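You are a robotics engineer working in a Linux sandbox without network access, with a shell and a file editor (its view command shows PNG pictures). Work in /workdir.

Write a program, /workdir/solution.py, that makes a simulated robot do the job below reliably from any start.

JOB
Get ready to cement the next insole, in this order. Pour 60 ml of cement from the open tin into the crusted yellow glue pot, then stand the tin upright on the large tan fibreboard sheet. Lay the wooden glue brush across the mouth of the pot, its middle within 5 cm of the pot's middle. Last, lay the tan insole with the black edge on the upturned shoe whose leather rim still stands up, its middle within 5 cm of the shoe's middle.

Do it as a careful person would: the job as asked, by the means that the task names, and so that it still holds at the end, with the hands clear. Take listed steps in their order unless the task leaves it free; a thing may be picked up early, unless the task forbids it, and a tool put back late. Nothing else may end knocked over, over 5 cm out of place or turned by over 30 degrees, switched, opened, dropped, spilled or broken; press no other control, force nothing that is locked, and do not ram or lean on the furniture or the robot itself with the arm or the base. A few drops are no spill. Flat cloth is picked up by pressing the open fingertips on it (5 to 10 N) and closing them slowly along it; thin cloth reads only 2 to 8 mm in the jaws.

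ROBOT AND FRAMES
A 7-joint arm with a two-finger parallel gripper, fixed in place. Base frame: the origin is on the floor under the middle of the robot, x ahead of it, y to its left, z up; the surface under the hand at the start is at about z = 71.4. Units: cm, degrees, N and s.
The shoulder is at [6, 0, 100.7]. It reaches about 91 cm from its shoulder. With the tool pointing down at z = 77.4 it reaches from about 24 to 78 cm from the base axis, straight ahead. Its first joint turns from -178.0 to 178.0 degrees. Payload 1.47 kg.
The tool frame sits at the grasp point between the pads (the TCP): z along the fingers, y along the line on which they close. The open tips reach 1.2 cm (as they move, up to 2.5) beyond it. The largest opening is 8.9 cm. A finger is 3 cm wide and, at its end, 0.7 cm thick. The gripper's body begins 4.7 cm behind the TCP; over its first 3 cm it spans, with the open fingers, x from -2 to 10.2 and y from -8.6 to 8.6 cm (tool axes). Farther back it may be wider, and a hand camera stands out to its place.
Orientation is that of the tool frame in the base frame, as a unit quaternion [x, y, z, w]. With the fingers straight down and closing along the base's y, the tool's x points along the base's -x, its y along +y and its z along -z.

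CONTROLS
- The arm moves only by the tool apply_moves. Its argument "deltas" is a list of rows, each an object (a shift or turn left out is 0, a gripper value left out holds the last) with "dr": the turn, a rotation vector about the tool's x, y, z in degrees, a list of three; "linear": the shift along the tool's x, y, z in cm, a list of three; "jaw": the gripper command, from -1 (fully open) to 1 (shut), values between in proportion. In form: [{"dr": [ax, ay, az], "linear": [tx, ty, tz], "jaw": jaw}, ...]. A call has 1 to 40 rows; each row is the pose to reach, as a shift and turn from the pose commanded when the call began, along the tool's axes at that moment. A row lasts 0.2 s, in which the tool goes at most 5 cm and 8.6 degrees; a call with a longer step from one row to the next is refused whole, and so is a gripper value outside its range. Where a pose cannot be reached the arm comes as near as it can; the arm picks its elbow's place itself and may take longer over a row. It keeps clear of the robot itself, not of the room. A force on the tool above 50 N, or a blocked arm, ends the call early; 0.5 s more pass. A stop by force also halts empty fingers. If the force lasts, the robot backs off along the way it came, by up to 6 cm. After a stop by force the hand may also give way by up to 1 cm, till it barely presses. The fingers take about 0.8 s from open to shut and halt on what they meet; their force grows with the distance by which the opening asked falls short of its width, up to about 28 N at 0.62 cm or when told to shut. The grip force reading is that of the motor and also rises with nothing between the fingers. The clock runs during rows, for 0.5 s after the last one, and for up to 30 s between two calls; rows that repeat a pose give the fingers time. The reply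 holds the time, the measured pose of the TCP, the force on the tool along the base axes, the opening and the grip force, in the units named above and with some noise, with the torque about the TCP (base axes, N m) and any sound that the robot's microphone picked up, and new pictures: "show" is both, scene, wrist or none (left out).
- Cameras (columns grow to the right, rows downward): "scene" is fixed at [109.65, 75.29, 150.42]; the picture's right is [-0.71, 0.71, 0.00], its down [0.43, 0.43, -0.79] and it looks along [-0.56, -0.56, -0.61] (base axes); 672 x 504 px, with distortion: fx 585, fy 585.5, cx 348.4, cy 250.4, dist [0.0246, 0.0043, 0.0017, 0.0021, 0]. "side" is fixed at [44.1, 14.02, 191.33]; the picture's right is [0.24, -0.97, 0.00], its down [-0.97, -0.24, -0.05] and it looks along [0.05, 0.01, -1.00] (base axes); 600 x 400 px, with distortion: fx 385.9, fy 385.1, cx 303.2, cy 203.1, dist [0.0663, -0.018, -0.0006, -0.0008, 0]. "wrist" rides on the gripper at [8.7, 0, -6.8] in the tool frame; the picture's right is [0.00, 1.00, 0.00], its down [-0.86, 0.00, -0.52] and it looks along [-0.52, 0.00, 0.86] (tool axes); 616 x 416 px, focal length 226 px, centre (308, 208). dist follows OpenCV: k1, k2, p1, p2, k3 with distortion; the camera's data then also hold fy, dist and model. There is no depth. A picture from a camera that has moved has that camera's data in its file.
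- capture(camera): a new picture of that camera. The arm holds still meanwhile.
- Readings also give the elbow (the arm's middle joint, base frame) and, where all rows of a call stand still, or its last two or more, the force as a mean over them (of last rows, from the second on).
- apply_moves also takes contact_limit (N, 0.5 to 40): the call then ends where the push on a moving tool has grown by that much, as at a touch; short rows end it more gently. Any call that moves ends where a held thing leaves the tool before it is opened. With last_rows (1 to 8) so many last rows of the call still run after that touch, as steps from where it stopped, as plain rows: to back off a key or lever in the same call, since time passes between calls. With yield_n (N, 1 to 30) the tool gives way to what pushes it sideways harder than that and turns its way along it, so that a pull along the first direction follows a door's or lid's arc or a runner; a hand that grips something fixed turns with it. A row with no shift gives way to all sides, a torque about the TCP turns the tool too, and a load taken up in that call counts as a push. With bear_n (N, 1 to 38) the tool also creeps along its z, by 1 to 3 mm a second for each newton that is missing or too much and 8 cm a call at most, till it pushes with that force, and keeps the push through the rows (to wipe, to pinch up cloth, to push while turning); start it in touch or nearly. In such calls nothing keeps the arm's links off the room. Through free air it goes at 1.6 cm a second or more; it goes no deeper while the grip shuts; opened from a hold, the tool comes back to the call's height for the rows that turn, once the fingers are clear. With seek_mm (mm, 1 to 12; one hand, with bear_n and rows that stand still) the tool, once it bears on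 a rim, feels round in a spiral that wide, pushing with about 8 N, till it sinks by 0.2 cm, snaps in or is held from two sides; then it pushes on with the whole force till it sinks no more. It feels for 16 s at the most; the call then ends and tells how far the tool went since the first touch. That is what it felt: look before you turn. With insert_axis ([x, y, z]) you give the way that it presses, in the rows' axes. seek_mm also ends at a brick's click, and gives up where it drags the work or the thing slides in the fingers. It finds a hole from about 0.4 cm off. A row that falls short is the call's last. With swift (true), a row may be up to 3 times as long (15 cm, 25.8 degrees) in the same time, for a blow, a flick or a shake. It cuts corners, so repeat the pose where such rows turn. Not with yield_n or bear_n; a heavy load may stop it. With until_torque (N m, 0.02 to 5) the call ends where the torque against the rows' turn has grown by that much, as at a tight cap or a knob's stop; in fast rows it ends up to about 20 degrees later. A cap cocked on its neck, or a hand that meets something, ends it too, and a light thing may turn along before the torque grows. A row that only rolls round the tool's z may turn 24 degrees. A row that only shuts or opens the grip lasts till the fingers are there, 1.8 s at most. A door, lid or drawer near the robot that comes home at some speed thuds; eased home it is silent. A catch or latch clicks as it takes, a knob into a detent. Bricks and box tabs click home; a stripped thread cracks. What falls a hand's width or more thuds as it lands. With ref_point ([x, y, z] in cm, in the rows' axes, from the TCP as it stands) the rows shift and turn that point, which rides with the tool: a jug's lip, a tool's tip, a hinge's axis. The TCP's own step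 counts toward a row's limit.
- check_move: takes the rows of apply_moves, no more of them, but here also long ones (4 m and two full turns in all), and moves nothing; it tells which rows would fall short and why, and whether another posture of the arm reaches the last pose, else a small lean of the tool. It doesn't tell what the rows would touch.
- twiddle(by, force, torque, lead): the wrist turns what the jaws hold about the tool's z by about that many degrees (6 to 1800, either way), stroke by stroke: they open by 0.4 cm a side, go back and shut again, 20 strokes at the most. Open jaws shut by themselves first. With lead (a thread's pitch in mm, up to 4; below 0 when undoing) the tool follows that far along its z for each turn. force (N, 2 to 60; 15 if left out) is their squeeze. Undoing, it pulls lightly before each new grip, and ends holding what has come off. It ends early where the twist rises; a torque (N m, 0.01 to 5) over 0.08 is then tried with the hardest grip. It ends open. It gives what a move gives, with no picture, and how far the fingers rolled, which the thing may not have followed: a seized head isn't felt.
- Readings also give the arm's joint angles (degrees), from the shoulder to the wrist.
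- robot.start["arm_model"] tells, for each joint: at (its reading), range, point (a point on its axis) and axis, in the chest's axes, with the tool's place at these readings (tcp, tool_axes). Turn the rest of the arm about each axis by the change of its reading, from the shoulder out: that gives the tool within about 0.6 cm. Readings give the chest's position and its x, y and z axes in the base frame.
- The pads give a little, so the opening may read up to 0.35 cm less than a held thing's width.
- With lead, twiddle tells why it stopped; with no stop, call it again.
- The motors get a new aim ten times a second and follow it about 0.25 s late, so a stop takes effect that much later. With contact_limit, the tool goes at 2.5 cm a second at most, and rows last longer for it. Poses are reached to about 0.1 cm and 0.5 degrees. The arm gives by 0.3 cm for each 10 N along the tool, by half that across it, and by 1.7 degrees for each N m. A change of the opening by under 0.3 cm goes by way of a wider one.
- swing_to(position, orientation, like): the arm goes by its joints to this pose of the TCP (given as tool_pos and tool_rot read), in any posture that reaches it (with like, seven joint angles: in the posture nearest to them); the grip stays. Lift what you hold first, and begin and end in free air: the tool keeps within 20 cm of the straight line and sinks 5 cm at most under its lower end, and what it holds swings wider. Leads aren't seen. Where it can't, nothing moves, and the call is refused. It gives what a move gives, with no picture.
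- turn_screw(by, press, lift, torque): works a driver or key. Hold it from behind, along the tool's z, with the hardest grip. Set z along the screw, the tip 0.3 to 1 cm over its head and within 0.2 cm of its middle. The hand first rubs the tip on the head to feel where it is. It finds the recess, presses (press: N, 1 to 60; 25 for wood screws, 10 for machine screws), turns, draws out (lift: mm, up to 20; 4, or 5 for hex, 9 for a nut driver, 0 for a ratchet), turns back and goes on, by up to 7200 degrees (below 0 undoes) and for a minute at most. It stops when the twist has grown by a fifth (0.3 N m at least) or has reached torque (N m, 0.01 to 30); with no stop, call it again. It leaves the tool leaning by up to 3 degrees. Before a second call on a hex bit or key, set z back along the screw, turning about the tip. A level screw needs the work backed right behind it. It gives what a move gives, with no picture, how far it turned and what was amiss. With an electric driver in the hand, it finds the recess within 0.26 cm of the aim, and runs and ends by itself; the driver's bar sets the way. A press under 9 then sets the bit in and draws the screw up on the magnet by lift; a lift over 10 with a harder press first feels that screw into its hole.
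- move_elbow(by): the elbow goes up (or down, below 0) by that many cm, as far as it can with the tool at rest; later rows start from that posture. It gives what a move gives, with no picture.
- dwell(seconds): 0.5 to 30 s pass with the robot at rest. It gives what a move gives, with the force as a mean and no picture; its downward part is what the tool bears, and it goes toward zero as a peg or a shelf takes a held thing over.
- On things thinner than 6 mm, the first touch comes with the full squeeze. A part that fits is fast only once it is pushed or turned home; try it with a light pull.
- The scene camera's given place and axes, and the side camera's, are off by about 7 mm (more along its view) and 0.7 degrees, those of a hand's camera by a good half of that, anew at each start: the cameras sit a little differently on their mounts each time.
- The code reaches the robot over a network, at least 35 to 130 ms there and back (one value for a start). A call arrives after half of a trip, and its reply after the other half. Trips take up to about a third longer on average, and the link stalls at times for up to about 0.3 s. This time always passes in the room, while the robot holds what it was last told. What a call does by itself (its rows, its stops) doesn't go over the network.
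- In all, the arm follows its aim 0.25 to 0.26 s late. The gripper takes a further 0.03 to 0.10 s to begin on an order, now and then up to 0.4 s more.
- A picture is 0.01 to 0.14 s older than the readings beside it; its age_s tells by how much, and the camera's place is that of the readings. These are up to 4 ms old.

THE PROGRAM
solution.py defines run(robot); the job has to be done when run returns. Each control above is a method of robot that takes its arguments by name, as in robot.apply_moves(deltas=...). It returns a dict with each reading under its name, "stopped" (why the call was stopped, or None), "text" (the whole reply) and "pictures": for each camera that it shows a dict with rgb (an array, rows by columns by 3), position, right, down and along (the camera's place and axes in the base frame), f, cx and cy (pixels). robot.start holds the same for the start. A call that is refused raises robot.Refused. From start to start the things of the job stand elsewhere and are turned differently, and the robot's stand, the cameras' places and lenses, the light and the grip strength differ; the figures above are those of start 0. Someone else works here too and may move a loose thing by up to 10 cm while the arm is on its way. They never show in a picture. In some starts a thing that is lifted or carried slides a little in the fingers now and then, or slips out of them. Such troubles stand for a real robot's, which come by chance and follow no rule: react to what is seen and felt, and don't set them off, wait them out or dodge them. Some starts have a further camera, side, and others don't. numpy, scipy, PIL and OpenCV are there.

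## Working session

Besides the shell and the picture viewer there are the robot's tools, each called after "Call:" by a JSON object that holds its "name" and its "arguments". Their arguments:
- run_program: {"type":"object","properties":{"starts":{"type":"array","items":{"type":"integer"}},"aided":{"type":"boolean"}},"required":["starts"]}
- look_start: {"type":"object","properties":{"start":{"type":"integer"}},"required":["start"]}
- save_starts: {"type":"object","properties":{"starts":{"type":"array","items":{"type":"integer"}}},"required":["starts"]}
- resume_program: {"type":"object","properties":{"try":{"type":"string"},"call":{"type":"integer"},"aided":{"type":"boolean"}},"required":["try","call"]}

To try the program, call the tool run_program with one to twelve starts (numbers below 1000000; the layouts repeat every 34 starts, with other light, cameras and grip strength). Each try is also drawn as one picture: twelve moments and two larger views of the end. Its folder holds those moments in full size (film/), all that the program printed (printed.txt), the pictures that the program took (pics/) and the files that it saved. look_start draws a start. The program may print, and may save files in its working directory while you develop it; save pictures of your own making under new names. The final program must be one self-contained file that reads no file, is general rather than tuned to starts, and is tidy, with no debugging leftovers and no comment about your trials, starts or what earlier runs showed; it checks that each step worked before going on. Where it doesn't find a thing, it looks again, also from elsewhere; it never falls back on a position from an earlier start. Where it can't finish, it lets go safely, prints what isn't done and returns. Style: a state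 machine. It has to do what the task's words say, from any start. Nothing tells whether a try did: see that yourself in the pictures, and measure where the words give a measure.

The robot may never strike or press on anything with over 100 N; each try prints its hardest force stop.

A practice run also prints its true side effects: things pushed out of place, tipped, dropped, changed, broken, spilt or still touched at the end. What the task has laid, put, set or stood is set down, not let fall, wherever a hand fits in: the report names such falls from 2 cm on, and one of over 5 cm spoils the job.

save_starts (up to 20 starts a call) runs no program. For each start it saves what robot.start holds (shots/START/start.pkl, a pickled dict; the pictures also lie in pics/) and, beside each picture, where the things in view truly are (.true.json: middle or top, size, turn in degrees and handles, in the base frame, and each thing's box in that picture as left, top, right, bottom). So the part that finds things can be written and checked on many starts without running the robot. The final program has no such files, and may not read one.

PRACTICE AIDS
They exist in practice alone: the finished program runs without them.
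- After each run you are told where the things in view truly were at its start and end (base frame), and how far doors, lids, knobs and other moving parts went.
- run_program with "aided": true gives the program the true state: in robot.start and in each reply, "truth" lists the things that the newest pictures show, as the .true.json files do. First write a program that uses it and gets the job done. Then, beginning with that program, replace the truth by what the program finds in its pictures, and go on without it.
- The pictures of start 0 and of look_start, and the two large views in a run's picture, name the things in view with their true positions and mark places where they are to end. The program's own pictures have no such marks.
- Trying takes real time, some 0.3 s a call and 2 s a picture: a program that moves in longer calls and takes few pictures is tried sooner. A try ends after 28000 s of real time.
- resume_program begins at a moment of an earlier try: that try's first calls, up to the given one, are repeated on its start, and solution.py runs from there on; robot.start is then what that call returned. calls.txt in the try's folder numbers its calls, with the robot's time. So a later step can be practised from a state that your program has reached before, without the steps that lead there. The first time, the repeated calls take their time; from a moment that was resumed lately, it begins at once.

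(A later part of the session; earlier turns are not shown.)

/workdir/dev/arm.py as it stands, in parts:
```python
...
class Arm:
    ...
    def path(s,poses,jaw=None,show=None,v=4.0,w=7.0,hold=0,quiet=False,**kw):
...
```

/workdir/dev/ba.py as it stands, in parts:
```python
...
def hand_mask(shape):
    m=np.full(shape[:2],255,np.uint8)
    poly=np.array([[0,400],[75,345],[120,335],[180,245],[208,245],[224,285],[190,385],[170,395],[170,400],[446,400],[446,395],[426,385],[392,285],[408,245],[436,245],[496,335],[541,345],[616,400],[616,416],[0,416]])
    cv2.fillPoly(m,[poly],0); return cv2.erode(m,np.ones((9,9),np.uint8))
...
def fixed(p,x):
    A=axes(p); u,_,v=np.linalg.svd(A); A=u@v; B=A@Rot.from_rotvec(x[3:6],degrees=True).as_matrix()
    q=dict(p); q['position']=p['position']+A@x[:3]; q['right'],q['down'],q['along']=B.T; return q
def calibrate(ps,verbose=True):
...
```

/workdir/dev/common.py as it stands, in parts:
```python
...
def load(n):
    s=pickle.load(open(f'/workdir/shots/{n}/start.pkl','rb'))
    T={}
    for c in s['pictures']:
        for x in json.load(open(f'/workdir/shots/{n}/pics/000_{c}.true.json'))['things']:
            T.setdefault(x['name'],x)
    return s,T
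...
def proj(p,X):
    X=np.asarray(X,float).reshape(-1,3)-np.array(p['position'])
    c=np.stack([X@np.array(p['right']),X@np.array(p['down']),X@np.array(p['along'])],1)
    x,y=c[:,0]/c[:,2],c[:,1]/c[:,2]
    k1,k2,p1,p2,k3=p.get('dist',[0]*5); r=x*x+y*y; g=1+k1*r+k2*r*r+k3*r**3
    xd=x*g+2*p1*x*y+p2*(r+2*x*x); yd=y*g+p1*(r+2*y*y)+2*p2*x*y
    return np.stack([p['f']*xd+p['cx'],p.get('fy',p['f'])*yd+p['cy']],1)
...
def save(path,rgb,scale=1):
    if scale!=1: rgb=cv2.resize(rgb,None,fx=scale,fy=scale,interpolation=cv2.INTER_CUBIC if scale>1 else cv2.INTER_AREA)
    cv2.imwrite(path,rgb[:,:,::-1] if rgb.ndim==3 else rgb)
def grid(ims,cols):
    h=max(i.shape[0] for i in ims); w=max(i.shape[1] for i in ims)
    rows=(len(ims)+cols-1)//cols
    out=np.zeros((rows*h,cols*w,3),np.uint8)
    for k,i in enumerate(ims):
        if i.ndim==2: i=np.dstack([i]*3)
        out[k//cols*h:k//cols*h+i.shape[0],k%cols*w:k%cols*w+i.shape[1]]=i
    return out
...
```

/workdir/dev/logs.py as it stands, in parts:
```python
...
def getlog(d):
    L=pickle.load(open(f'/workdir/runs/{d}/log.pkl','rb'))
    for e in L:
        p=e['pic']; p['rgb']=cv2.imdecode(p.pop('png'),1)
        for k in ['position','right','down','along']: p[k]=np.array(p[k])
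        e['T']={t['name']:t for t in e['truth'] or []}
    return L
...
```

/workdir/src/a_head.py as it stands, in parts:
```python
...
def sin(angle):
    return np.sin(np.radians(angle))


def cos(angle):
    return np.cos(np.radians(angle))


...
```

View /workdir/out/s1.png

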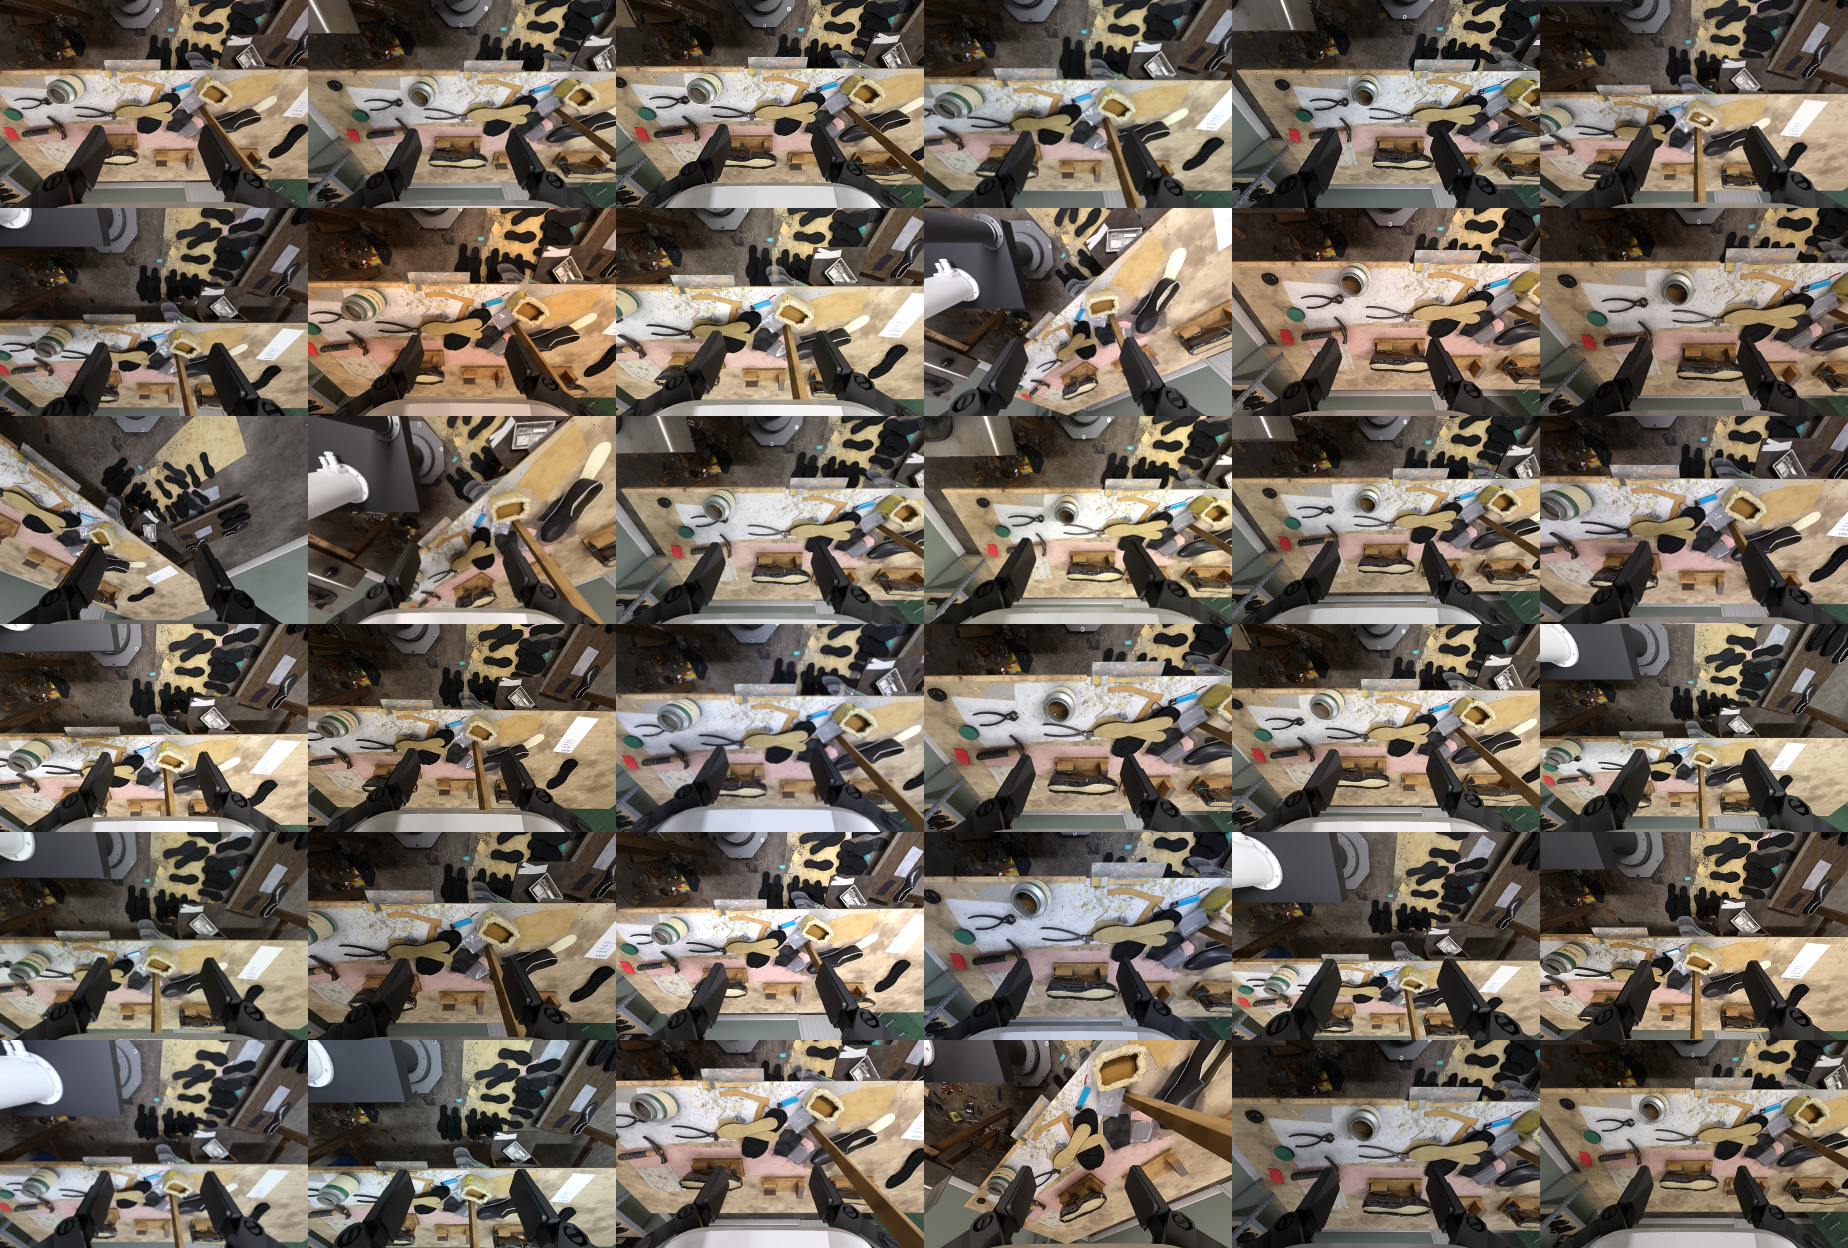

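```bash
cd /workdir && cat > dev/cache.py <<'E'
import sys; sys.path.insert(0,'/workdir/dev')
from common import *; from logs import *; import ba
def cal(d):
    f=f'/workdir/runs/{d}/cal.npy'; L=getlog(d); W=[e for e in L if e['cam']=='wrist']
    if not os.path.exists(f):
        x,X=ba.calibrate([e['pic'] for e in W if e['label'] in('survey','start')]); np.save(f,x)
    x=np.load(f)
    for e in W: e['raw']=e['pic']; e['pic']=ba.fixed(e['pic'],x)
    return W
def own(e,t,x0,x1,y0,y1,z,res,tilt=0):
    from scipy.spatial.transform import Rotation as R
    xs=np.arange(x0,x1,res); ys=np.arange(y1,y0,-res); X,Y=np.meshgrid(xs,ys)
    M=R.from_euler('ZY',[t['yaw'],tilt],degrees=True).as_matrix()
    P=np.stack([X,Y,np.full_like(X,z)],-1)@M.T+t['centre']
    uv=proj(e['pic'],P).reshape(*X.shape,2).astype(np.float32)
    im=cv2.remap(e['pic']['rgb'],uv[...,0],uv[...,1],cv2.INTER_CUBIC)
    for x in range(int(np.ceil(x0)),int(x1)+1):
        for y in range(int(np.ceil(y0)),int(y1)+1):
            cv2.circle(im,(int(round((x-x0)/res)),int(round((y1-y)/res))),2 if x%5==0 and y%5==0 else 1,(255,0,0) if x==0 or y==0 else (0,100,255),-1)
    return im
E
cat > /tmp/a.py <<'E'
import sys; sys.path.insert(0,'dev')
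from cache import *
for d in ['014_start%d'%i for i in (1,2,4,5,6,7,12,13)]+['013_start%d'%i for i in (0,3,9)]: cal(d)
W=cal('014_start1'); g=lambda l,k=0:[e for e in W if e['label']==l][k]
T={}
for e in W[:7]:
    for k,v in e['T'].items(): T.setdefault(k,v)
for k,v in T.items():
    if 'size' in v: print(k,v['centre'],v['size'],v['yaw'],v['tilt'])
r=0.035
ims=[own(g('insole mid'),T['leather-backed tan insole'],-16,16,-6,6,0.35,r,6),own(g('insole near'),T['leather-backed tan insole'],-16,16,-6,6,0.35,r,6),
own(g('shoe',0),T['cemented black shoe'],-16,16,-6,6,83-T['cemented black shoe']['centre'][2],r),own(g('shoe',1),T['cemented black shoe'],-16,16,-6,6,83-T['cemented black shoe']['centre'][2],r),
own(g('brush far'),T['glue brush'],-16,16,-6,6,0.3,r),own(g('brush near'),T['glue brush'],-16,16,-6,6,0.3,r),
own(g('pot view'),T['yellow glue pot'],-16,16,-6,6,3.0,r),own(g('survey',0),T['yellow glue pot'],-16,16,-6,6,3.0,r)]
save('out/s1.png',grid(ims,2))
E
python3 /tmp/a.py
```

```text
[-0.207 -0.303 -0.232 -0.611  0.29   0.122] 1645 med 0.1860439916834624 before 0.47821118466151813
[-0.079  0.283 -1.011  0.732  0.195 -0.062] 1611 med 0.15071873647575157 before 0.9217580962675431
[ 0.04  -0.048  0.439 -0.287  0.014 -0.177] 1812 med 0.1732751719689716 before 0.6902451202152036
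[-0.495  0.057  0.249 -0.428 -0.006  0.07 ] 2032 med 0.22283963974360227 before 1.4149856673275476
[-0.445 -0.473  1.02  -0.37   0.079 -0.242] 2140 med 0.19339668586635367 before 0.8319107608100547
[-0.238 -0.17  -0.746 -0.129  0.067 -0.248] 1972 med 0.19039522022867283 before 0.5351925759085128
[ 0.469 -0.023  0.06   0.014 -0.278 -0.194] 2335 med 0.19411108377236802 before 0.5597961619676302
[ 0.039 -0.11  -0.548 -0.105  0.063 -0.043] 1790 med 0.18874135823037802 before 0.46387313089692706
[ 0.062  0.315  0.456 -0.058  0.351  0.485] 1379 med 0.19981173989565973 before 1.6491741935592903
[-0.081 -0.451  0.082 -0.488  0.18  -0.24 ] 1927 med 0.15594559827399682 before 0.5415850903005254
[ 0.488 -0.141  0.834 -0.476  0.364  0.478] 1136 med 0.18583006278579553 before 2.544465048601898
cement tin [45.4, -13.8, 77.5] [9.0, 9.0, 11.0] -158.0 0
yellow glue pot [47.5, 43.3, 75.3] [12.1, 7.8, 6.6] -120.0 0
tan fibreboard sheet [49.5, 60.6, 72.1] [21.0, 16.4, 0.2] -90.0 0
glue brush [40.9, 9.4, 72.4] [17.3, 2.6, 0.8] -90.0 0
leather-backed tan insole [56.6, 15.0, 75.3] [26.2, 7.5, 0.7] -75.0 6
cemented black shoe [80.0, -2.0, 78.4] [28.5, 8.9, 8.7] 90.0 1
fibreboard chip [48.1, -1.6, 72.1] [1.8, 2.0, 0.2] -90.0 0
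fibreboard sliver [51.7, 4.9, 72.1] [4.8, 4.3, 0.2] -90.0 0
curved fibreboard strip [45.3, 15.4, 72.2] [19.1, 5.4, 0.2] -90.0 2
short fibreboard strip [56.7, 4.3, 72.1] [9.2, 7.0, 0.2] -90.0 0
packet of tacks [53.8, 12.0, 72.3] [4.9, 4.4, 0.7] -62.0 0
lasting pincers [59.7, -6.9, 72.7] [21.3, 5.2, 1.6] 82.0 1
plain tan insole [57.9, 15.6, 74.3] [26.2, 6.9, 0.3] -102.0 11
wide fibreboard strip [55.3, 16.7, 72.1] [14.1, 18.8, 0.2] -90.0 0
red wire end [43.5, 36.1, 72.1] [2.8, 2.0, 0.3] -90.0 0
blue lighter [46.8, 31.5, 72.5] [8.0, 2.3, 1.1] -70.0 0
bent red copper wire [50.4, 24.5, 72.3] [5.2, 4.9, 0.3] -89.0 3
black 28 cm right-foot rubber sole [60.5, 20.2, 74.6] [28.0, 9.4, 2.1] -36.0 6
tack pulling nippers [53.0, -33.8, 72.7] [16.3, 4.3, 1.6] 95.0 2
```

View /workdir/out/s1.png

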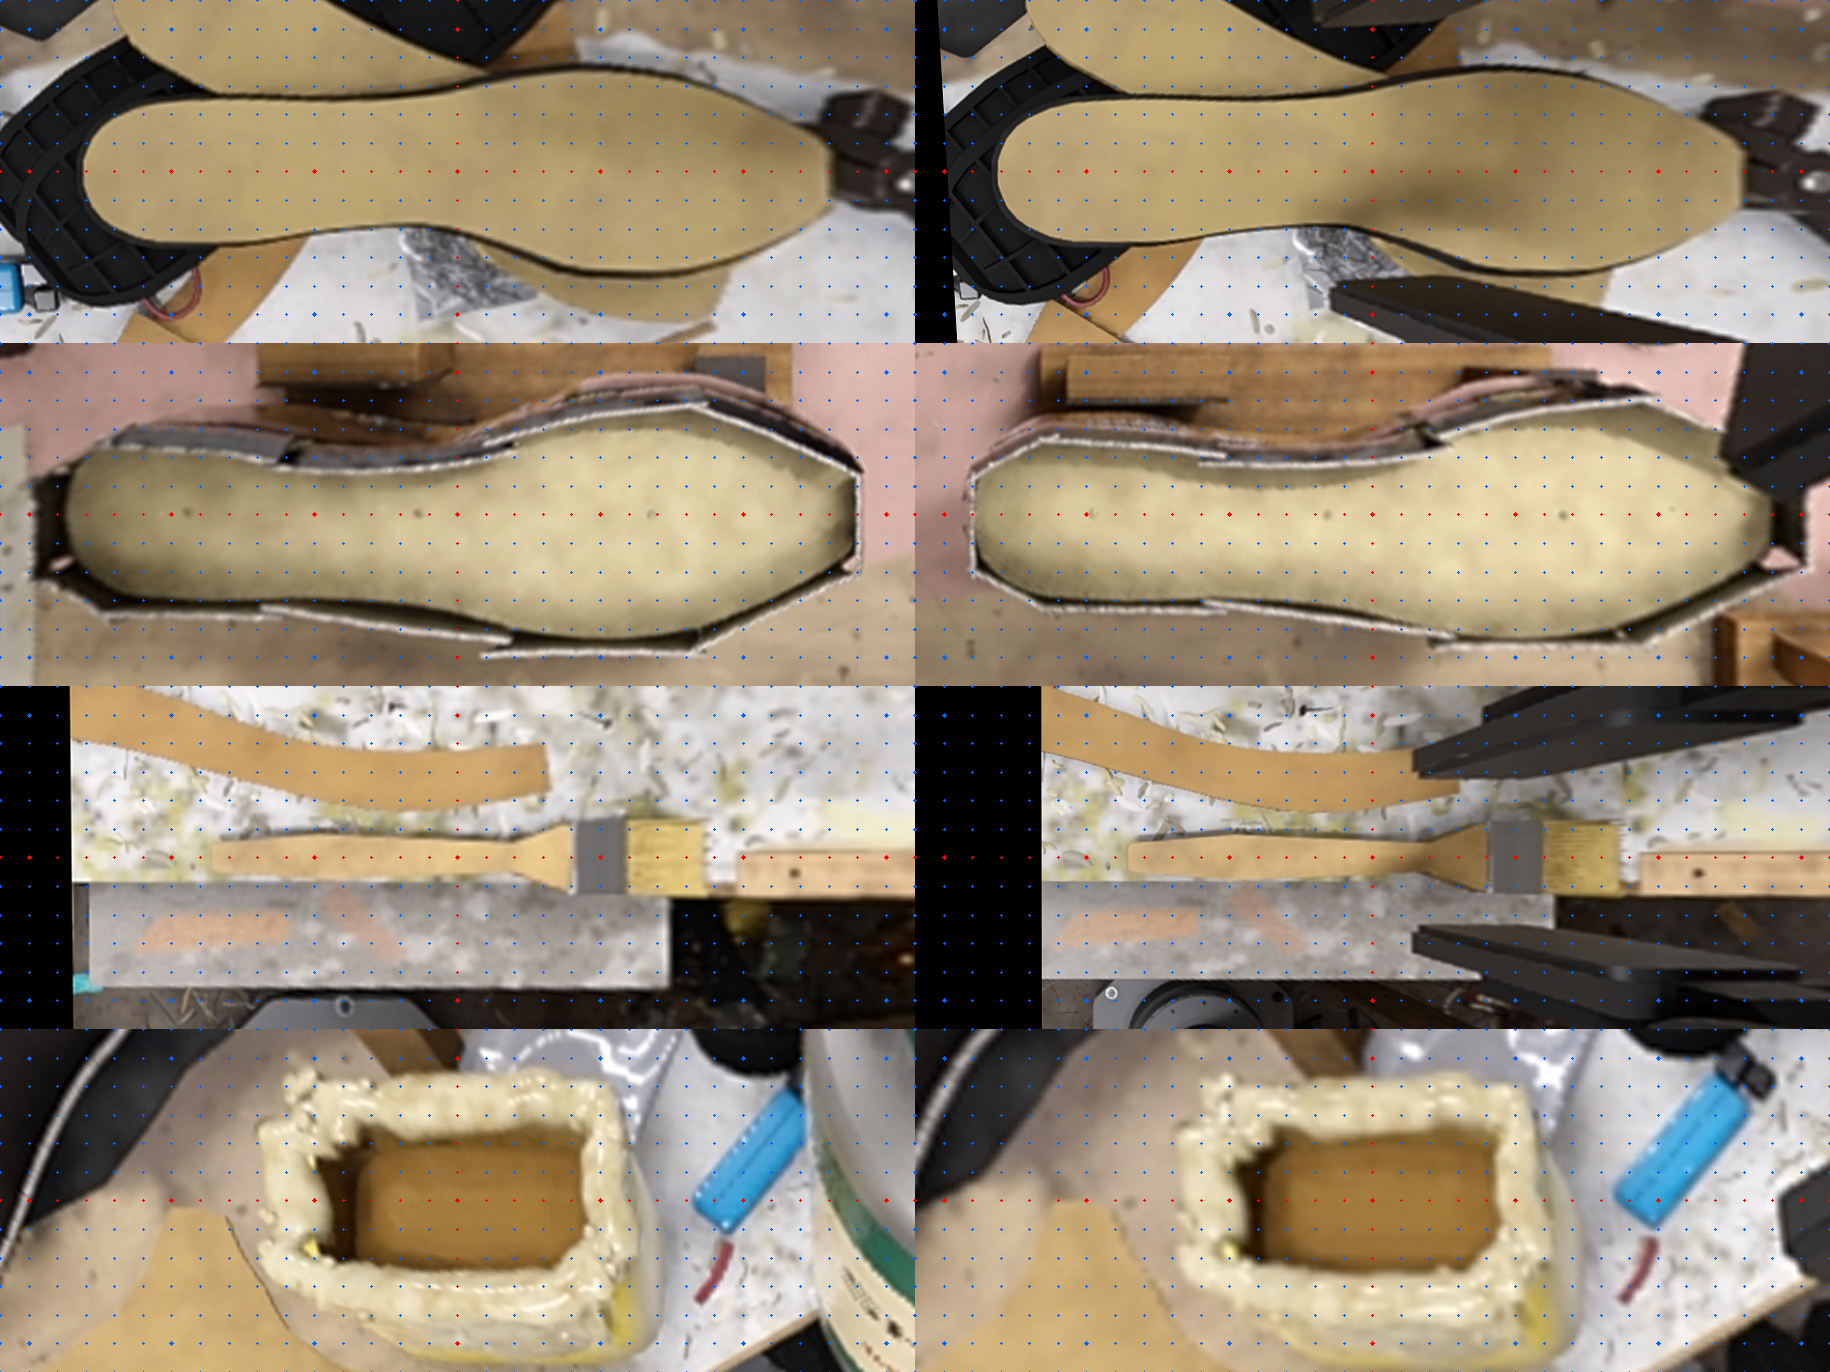

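```bash
cd /workdir && cat > /tmp/a.py <<'E'
import sys; sys.path.insert(0,'dev')
from cache import *
W=cal('014_start1'); g=lambda l,k=0:[e for e in W if e['label']==l][k]
T={}
for e in W[:7]:
    for k,v in e['T'].items(): T.setdefault(k,v)
r=0.035; S=T['cemented black shoe']; S2=dict(centre=np.array([84,63,78.4]),yaw=90)
ims=[own(g('shoe',0),S,-16,16,-6,6,6.0,r),own(g('shoe',1),S,-16,16,-6,6,6.0,r),own(g('shoe again'),S,-16,16,-6,6,6.0,r),own(g('survey',3),S,-16,16,-6,6,6.0,r),
own(g('survey',3),S2,-24,24,-9,9,5.0,r*1.5),own(g('survey',4),S2,-24,24,-9,9,5.0,r*1.5)]
a=grid(ims,2); S=T['tan fibreboard sheet']; r=0.046
b=grid([own(g(l),S,-14,14,-11,11,0.1,r) for l in ('survey','station','spun')],3)
w=min(a.shape[1],b.shape[1]); save('out/s1.png',np.vstack([a[:,:w],b[:,:w]]))
E
python3 /tmp/a.py
```

```text
(no output)
```

View /workdir/out/s1.png

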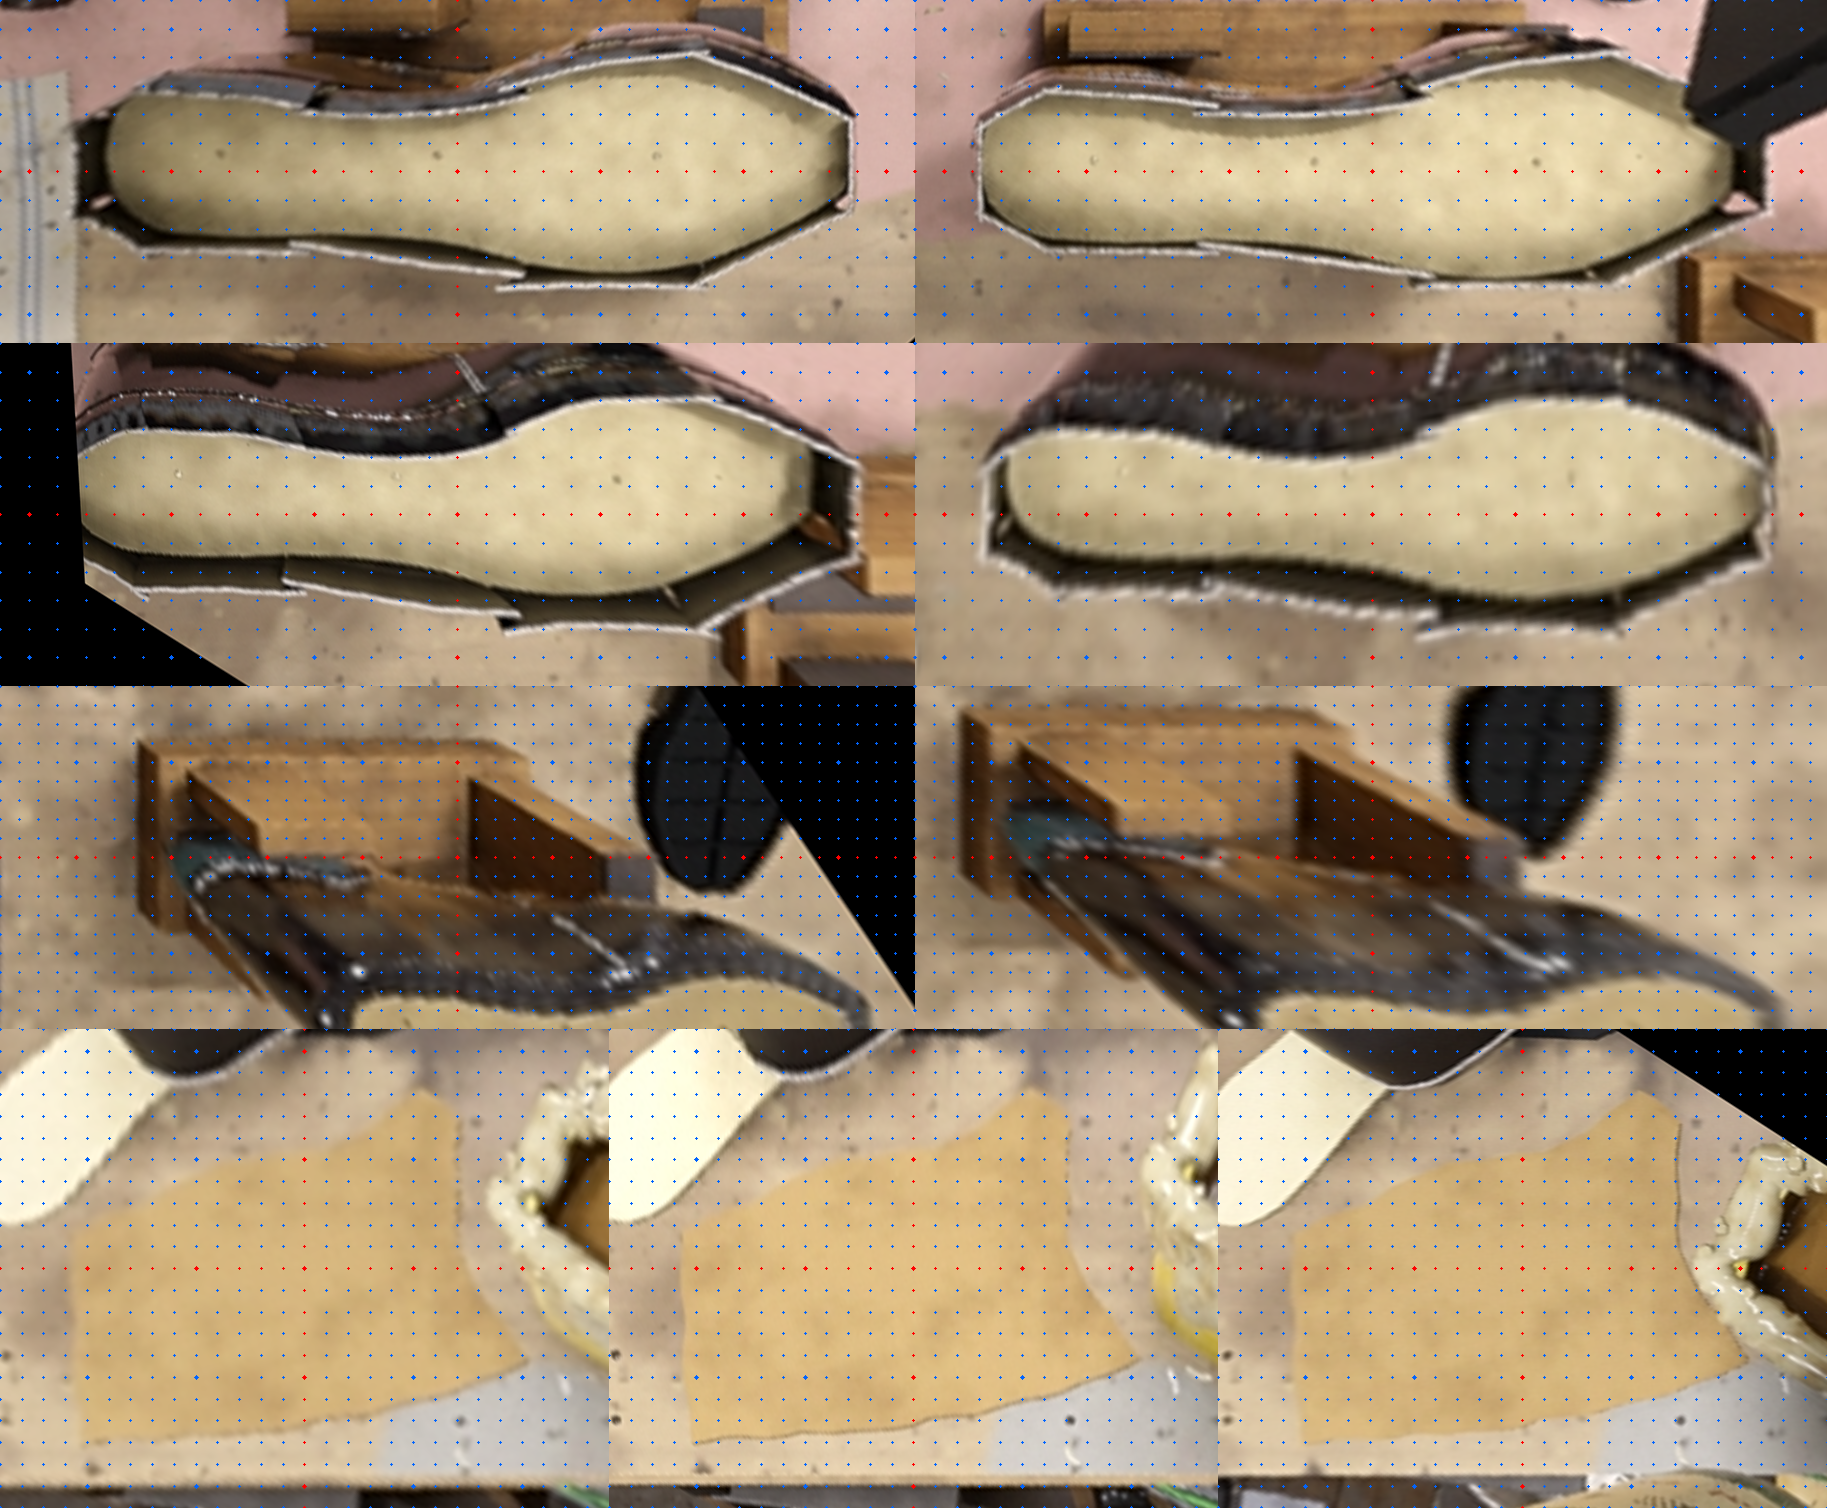

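```bash
cd /workdir && cat > /tmp/a.py <<'E'
import sys; sys.path.insert(0,'dev')
from cache import *
from scipy.spatial.transform import Rotation as R
def box(x0,x1,y0,y1,z): return np.array([[x,y,z] for x in np.linspace(x0,x1,7) for y in np.linspace(y0,y1,5)])
REG={'insole':('leather-backed tan insole',box(-11,9,-1.2,1.5,.35),6),'handle':('glue brush',box(-7,1,-.2,.2,.3),0),'ferrule':('glue brush',box(4.6,5.4,-.7,.7,.3),0),'bristle':('glue brush',box(6.5,8,-.7,.7,.3),0),
'strip':('glue brush',box(-4,2,2.4,3.0,-.2),0),'sheet':('tan fibreboard sheet',box(-8,3,-5,2,.1),0),'wood':('tan fibreboard sheet',box(-20,-13,-8,-2,.1),0),'crust':('yellow glue pot',box(-3,3,3,3.6,3),0),'cement':('yellow glue pot',box(-2,3,-1.2,1.2,3),0),
'cream':('cemented black shoe',box(-10,10,-.7,1,4.8),0),'paper':('glue brush',box(16,24,6,12,-.4),0),'post':('yellow glue pot',np.array([[-3.4+0.031*z,8.3-0.04*z,z-3.3] for z in range(8,30)]),0)}
def white(ps,lo=88,hi=95):
    px=np.vstack([p['rgb'][:380:3,::3].reshape(-1,3) for p in ps]).astype(float); px=px[px.max(1)<250]
    a,b=np.percentile(px[:,2],[lo,hi]); return np.median(px[(px[:,2]>=a)&(px[:,2]<=b)],0)
out={k:[] for k in REG}
for d in ['014_start%d'%i for i in (1,2,4,5,6,7,12,13)]+['013_start%d'%i for i in (0,3,9)]:
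    W=cal(d); S=[e for e in W if e['label']=='survey']; w=white([e['pic'] for e in S],93,98); T={}
    for e in S: T.update(e['T'])
    row=[]
    for k,(n,P,tilt) in REG.items():
        t=T[n]; X=P@R.from_euler('ZY',[t['yaw'],tilt],degrees=True).as_matrix().T+t['centre']; vals=[]
        for e in S:
            p=e['pic']; uv=np.round(proj(p,X)).astype(int); m=ba.hand_mask(p['rgb'].shape)
            if ((X-p['position'])@p['along']).min()<1 or uv.min()<0 or uv[:,0].max()>615 or uv[:,1].max()>415 or not m[uv[:,1],uv[:,0]].all(): continue
            c=np.log((p['rgb'][uv[:,1],uv[:,0]]+8.0)/(w+8)); vals.append(np.median(np.c_[c[:,0]-c[:,1],c[:,1]-c[:,2],c[:,1]],0))
        out[k]+=vals
        if vals and k in('insole','sheet','wood','paper'): row.append('%s %s l%s'%(k,np.round(np.median(vals,0),2),np.round([min(v[2] for v in vals),max(v[2] for v in vals)],2)))
    print(d,w,*row)
for k,v in out.items(): print('%8s'%k,len(v),np.round(np.median(v,0),2),np.round(np.percentile(v,5,0),2),np.round(np.percentile(v,95,0),2))
E
python3 /tmp/a.py
```

```text
014_start1 [205. 200. 196.] insole [ 0.1   0.31 -0.16] l[-0.31 -0.12] sheet [ 0.13  0.33 -0.09] l[-0.1  -0.05] wood [ 0.07  0.15 -0.01] l[-0.03  0.02] paper [-0.01 -0.02 -0.08] l[-0.26  0.02]
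014_start2 [210. 207. 202.] insole [ 0.11  0.32 -0.33] l[-0.37 -0.15] sheet [ 0.14  0.33 -0.07] l[-0.26 -0.07] wood [ 0.07  0.14 -0.18] l[-0.29  0.04] paper [-0.01 -0.02  0.02] l[-0.42  0.02]
014_start4 [197. 200. 203.] insole [ 0.11  0.32 -0.19] l[-0.23 -0.18] sheet [ 0.15  0.35 -0.12] l[-0.15 -0.09] wood [ 0.09  0.16 -0.05] l[-0.09 -0.02] paper [-0.   -0.01  0.04] l[-0.23  0.07]
014_start5 [215. 210. 207.] insole [ 0.1   0.29 -0.18] l[-0.2  -0.13] sheet [ 0.13  0.31 -0.1 ] l[-0.12 -0.09] wood [ 0.08  0.14 -0.06] l[-0.07 -0.05] paper [-0.01 -0.03  0.06] l[0.06 0.07]
014_start6 [193. 190. 191.] insole [ 0.11  0.34 -0.21] l[-0.3  -0.15] sheet [ 0.15  0.36 -0.15] l[-0.16 -0.06] wood [ 0.08  0.17 -0.06] l[-0.07  0.03] paper [ 0.    0.02 -0.33] l[-0.47 -0.18]
014_start7 [222. 190. 166.] insole [ 0.1   0.34 -0.16] l[-0.24 -0.12] sheet [ 0.13  0.37 -0.04] l[-0.05  0.01] wood [0.05 0.16 0.08] l[0.05 0.1 ] paper [-0.01 -0.01 -0.1 ] l[-0.41 -0.07]
014_start12 [198. 198. 200.] insole [ 0.11  0.31 -0.23] l[-0.28 -0.15] sheet [ 0.14  0.33 -0.11] l[-0.19 -0.07] wood [ 0.08  0.15 -0.03] l[-0.12  0.02] paper [ 0.01  0.02 -0.37] l[-0.7  -0.03]
014_start13 [189. 180. 173.] insole [ 0.11  0.34 -0.17] l[-0.33 -0.12] sheet [ 0.13  0.36 -0.02] l[-0.08 -0.01] wood [0.07 0.16 0.03] l[0.   0.05] paper [-0.01 -0.02 -0.13] l[-0.21 -0.04]
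013_start0 [212. 201. 196.] insole [ 0.1   0.31 -0.18] l[-0.28 -0.06] sheet [ 0.13  0.34 -0.07] l[-0.11 -0.03] wood [ 0.07  0.15 -0.03] l[-0.03 -0.02] paper [-0.01 -0.01 -0.05] l[-0.23  0.09]
013_start3 [193. 198. 200.] insole [ 0.11  0.31 -0.2 ] l[-0.3  -0.15] sheet [ 0.14  0.34 -0.16] l[-0.25 -0.07] wood [ 0.08  0.15 -0.1 ] l[-0.19 -0.01] paper [ 0.01  0.05 -0.5 ] l[-0.9  -0.27]
013_start9 [210. 205. 207.] insole [ 0.11  0.32 -0.19] l[-0.29 -0.1 ] sheet [ 0.14  0.33 -0.09] l[-0.15 -0.01] wood [ 0.08  0.15 -0.  ] l[-0.04  0.03] paper [-0.   -0.01  0.01] l[-0.21  0.04]
  insole 57 [ 0.11  0.32 -0.18] [ 0.1   0.29 -0.33] [ 0.12  0.34 -0.12]
  handle 36 [ 0.14  0.28 -0.11] [ 0.11  0.24 -0.28] [ 0.16  0.35 -0.03]
 ferrule 44 [-0.01 -0.02 -0.17] [-0.03 -0.05 -0.75] [0.02 0.03 0.22]
 bristle 48 [ 0.11  0.42 -0.11] [ 0.09  0.35 -0.53] [ 0.15  0.53 -0.03]
   strip 38 [ 0.2   0.41 -0.26] [ 0.18  0.38 -0.6 ] [ 0.25  0.46 -0.18]
   sheet 30 [ 0.14  0.34 -0.09] [ 0.13  0.31 -0.22] [ 0.15  0.37 -0.01]
    wood 26 [ 0.08  0.15 -0.03] [ 0.04  0.14 -0.19] [0.09 0.17 0.05]
   crust 43 [0.05 0.18 0.02] [ 0.02  0.16 -0.09] [0.05 0.21 0.12]
  cement 44 [ 0.27  0.64 -0.54] [ 0.25  0.59 -0.83] [ 0.29  0.7  -0.43]
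   cream 16 [ 0.05  0.2  -0.01] [ 0.04  0.19 -0.15] [0.06 0.22 0.1 ]
   paper 30 [-0.   -0.01 -0.09] [-0.01 -0.03 -0.61] [0.02 0.06 0.07]
    post 22 [ 0.31  0.5  -1.26] [ 0.19  0.34 -1.41] [ 0.34  0.55 -0.37]
```

```bash
cd /workdir && for s in 2 4 5 6 7 12 13; do echo "== $s"; grep "in hand" runs/014_start$s/log.txt | grep -v released | sed -E 's/^ *[0-9]+ //; s/\[[-0-9, ]+\] //; s/ +/ /g' | awk '{print}' | python3 -c "
import sys,re,numpy as np
prev=None
for l in sys.stdin:
    m=re.search(r'^(.*?) ([\d.]+) ([\d.]+) in hand \[(.*)\] tilt (\d+) yaw (-?\d+)',l); p=np.array(eval('['+m[4]+']'))
    if prev is None or 'held' in m[1] or np.linalg.norm(p-prev)>0.25: print(l.strip())
    prev=p
"; done; tail -5 runs/014_start12/log.txt | cut -c1-250
```

```text
== 2
tin held 0.8 20.9 in hand [0.05, -2.65, 6.2] tilt 1 yaw 47
brush held 2.27 21.0 in hand [0.02, 0.03, 2.39] tilt 0 yaw -180
pot view 2.21 20.5 in hand [-0.5, 0.0, 2.39] tilt 0 yaw -179
insole held 4.93 20.4 in hand [-2.95, -0.5, 1.84] tilt 7 yaw 176
down 4.88 19.6 in hand [-2.69, -0.48, 1.84] tilt 10 yaw 177
== 4
tin held 0.8 28.0 in hand [-0.07, -2.71, 6.15] tilt 2 yaw -106
brush held 2.23 27.7 in hand [-0.18, -0.02, 2.3] tilt 0 yaw 179
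insole held 4.92 28.0 in hand [-2.93, -0.5, 2.03] tilt 7 yaw 176
== 5
tin held 0.8 28.3 in hand [0.02, -2.69, 6.19] tilt 1 yaw -73
brush held 2.23 28.1 in hand [0.0, -0.01, 2.34] tilt 0 yaw 179
insole held 4.85 27.8 in hand [-2.87, -0.52, 1.88] tilt 7 yaw 176
shoe again 4.85 26.7 in hand [-2.7, -0.45, 2.13] tilt 3 yaw 177
over shoe 4.85 27.0 in hand [-2.64, -0.46, 2.41] tilt 21 yaw 176
== 6
tin held 0.81 28.1 in hand [0.0, -2.64, 6.19] tilt 1 yaw -169
brush held 2.26 27.8 in hand [-0.03, -0.07, 2.42] tilt 0 yaw -179
pot view 2.21 27.9 in hand [-0.72, 0.03, 2.48] tilt 0 yaw -179
insole held 4.91 26.9 in hand [-2.92, -0.5, 1.88] tilt 7 yaw 176
shoe again 4.86 26.9 in hand [-2.69, -0.48, 2.43] tilt 7 yaw 178
== 7
tin held 0.74 28.3 in hand [-0.01, -2.6, 6.24] tilt 0 yaw 75
spun 0.74 27.8 in hand [0.01, -2.48, 6.85] tilt 1 yaw 74
brush held 2.24 28.0 in hand [-0.05, 0.0, 2.36] tilt 0 yaw -179
insole held 4.86 27.5 in hand [-2.91, -0.41, 1.96] tilt 7 yaw 176
shoe again 4.86 27.3 in hand [-2.67, -0.46, 2.24] tilt 4 yaw 178
== 12
tin held 0.84 21.6 in hand [-0.08, -2.63, 6.15] tilt 1 yaw -118
trouble 0.03 17.4 in hand [0.13, 0.04, 5.31] tilt 0 yaw 179
== 13
tin held 0.78 27.0 in hand [0.06, -2.63, 6.21] tilt 1 yaw 108
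brush held 2.27 27.1 in hand [0.13, -0.03, 2.31] tilt 0 yaw -179
insole held 4.87 27.2 in hand [-2.83, -0.51, 1.89] tilt 7 yaw 176
STOP stopped in row 5: the force on the tool changed by as much as was asked; the commanded pose now lies on the row's line, as far along as the tool got
touch True [-0.04 -0.06  0.14]
STOP stopped in row 9: the held thing left the tool; the commanded pose is now the measured one
TROUBLE the arm was stopped: stopped in row 9: the held thing left the tool; the commanded pose is now the measured one
  174 trouble      [93, -28, -131, 127, -34, 39, -60] 0.03 17.4 in hand [0.13, 0.04, 5.31] tilt 0 yaw 179
```

```bash
cd /workdir && cat > /tmp/a.py <<'E'
import sys; sys.path.insert(0,'dev')
from cache import *
ims=[]
for d,labs in (('014_start1',[('tin near',0),('tin far',0),('over pot',0),('survey',1)]),('014_start7',[('tin near',0),('tin stood',0),('over pot',0),('survey',4)])):
  W=cal(d); g=lambda l,k=0:[e for e in W if e['label']==l][k]
  for l,k in labs:
    e=g(l,k); p=e['pic']; c=np.array(e['T']['cement tin']['centre'])+[0,0,5.5]; az=np.arctan2(*(p['position']-c)[1::-1]); im=p['rgb']
    uv=proj(p,c-[0,0,4])[0]; s=226*8/np.linalg.norm(p['position']-c)*1.25; K=230/s
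    im=cv2.warpAffine(im,np.array([[K,0,230-K*uv[0]],[0,K,230-K*uv[1]]]),(460,460),flags=cv2.INTER_CUBIC)
    for r,z,col,span in ((3,0,(255,0,0),180),(3.15,-1.6,(0,0,255),80),(4.5,-2.9,(255,0,255),80),(4.5,-4,(255,255,0),70),(4.5,-9,(255,255,0),70),(4.5,-11,(255,0,0),70)):
        a=az+np.radians(np.linspace(-span,span,15)); q=proj(p,c+np.c_[r*np.cos(a),r*np.sin(a),a*0+z])
        for x in q: cv2.circle(im,tuple(np.round(K*(x-uv)+230).astype(int).tolist()),2,col,-1)
    ims.append(im)
save('out/s1.png',grid(ims,4))
E
python3 /tmp/a.py
```

```text
(no output)
```

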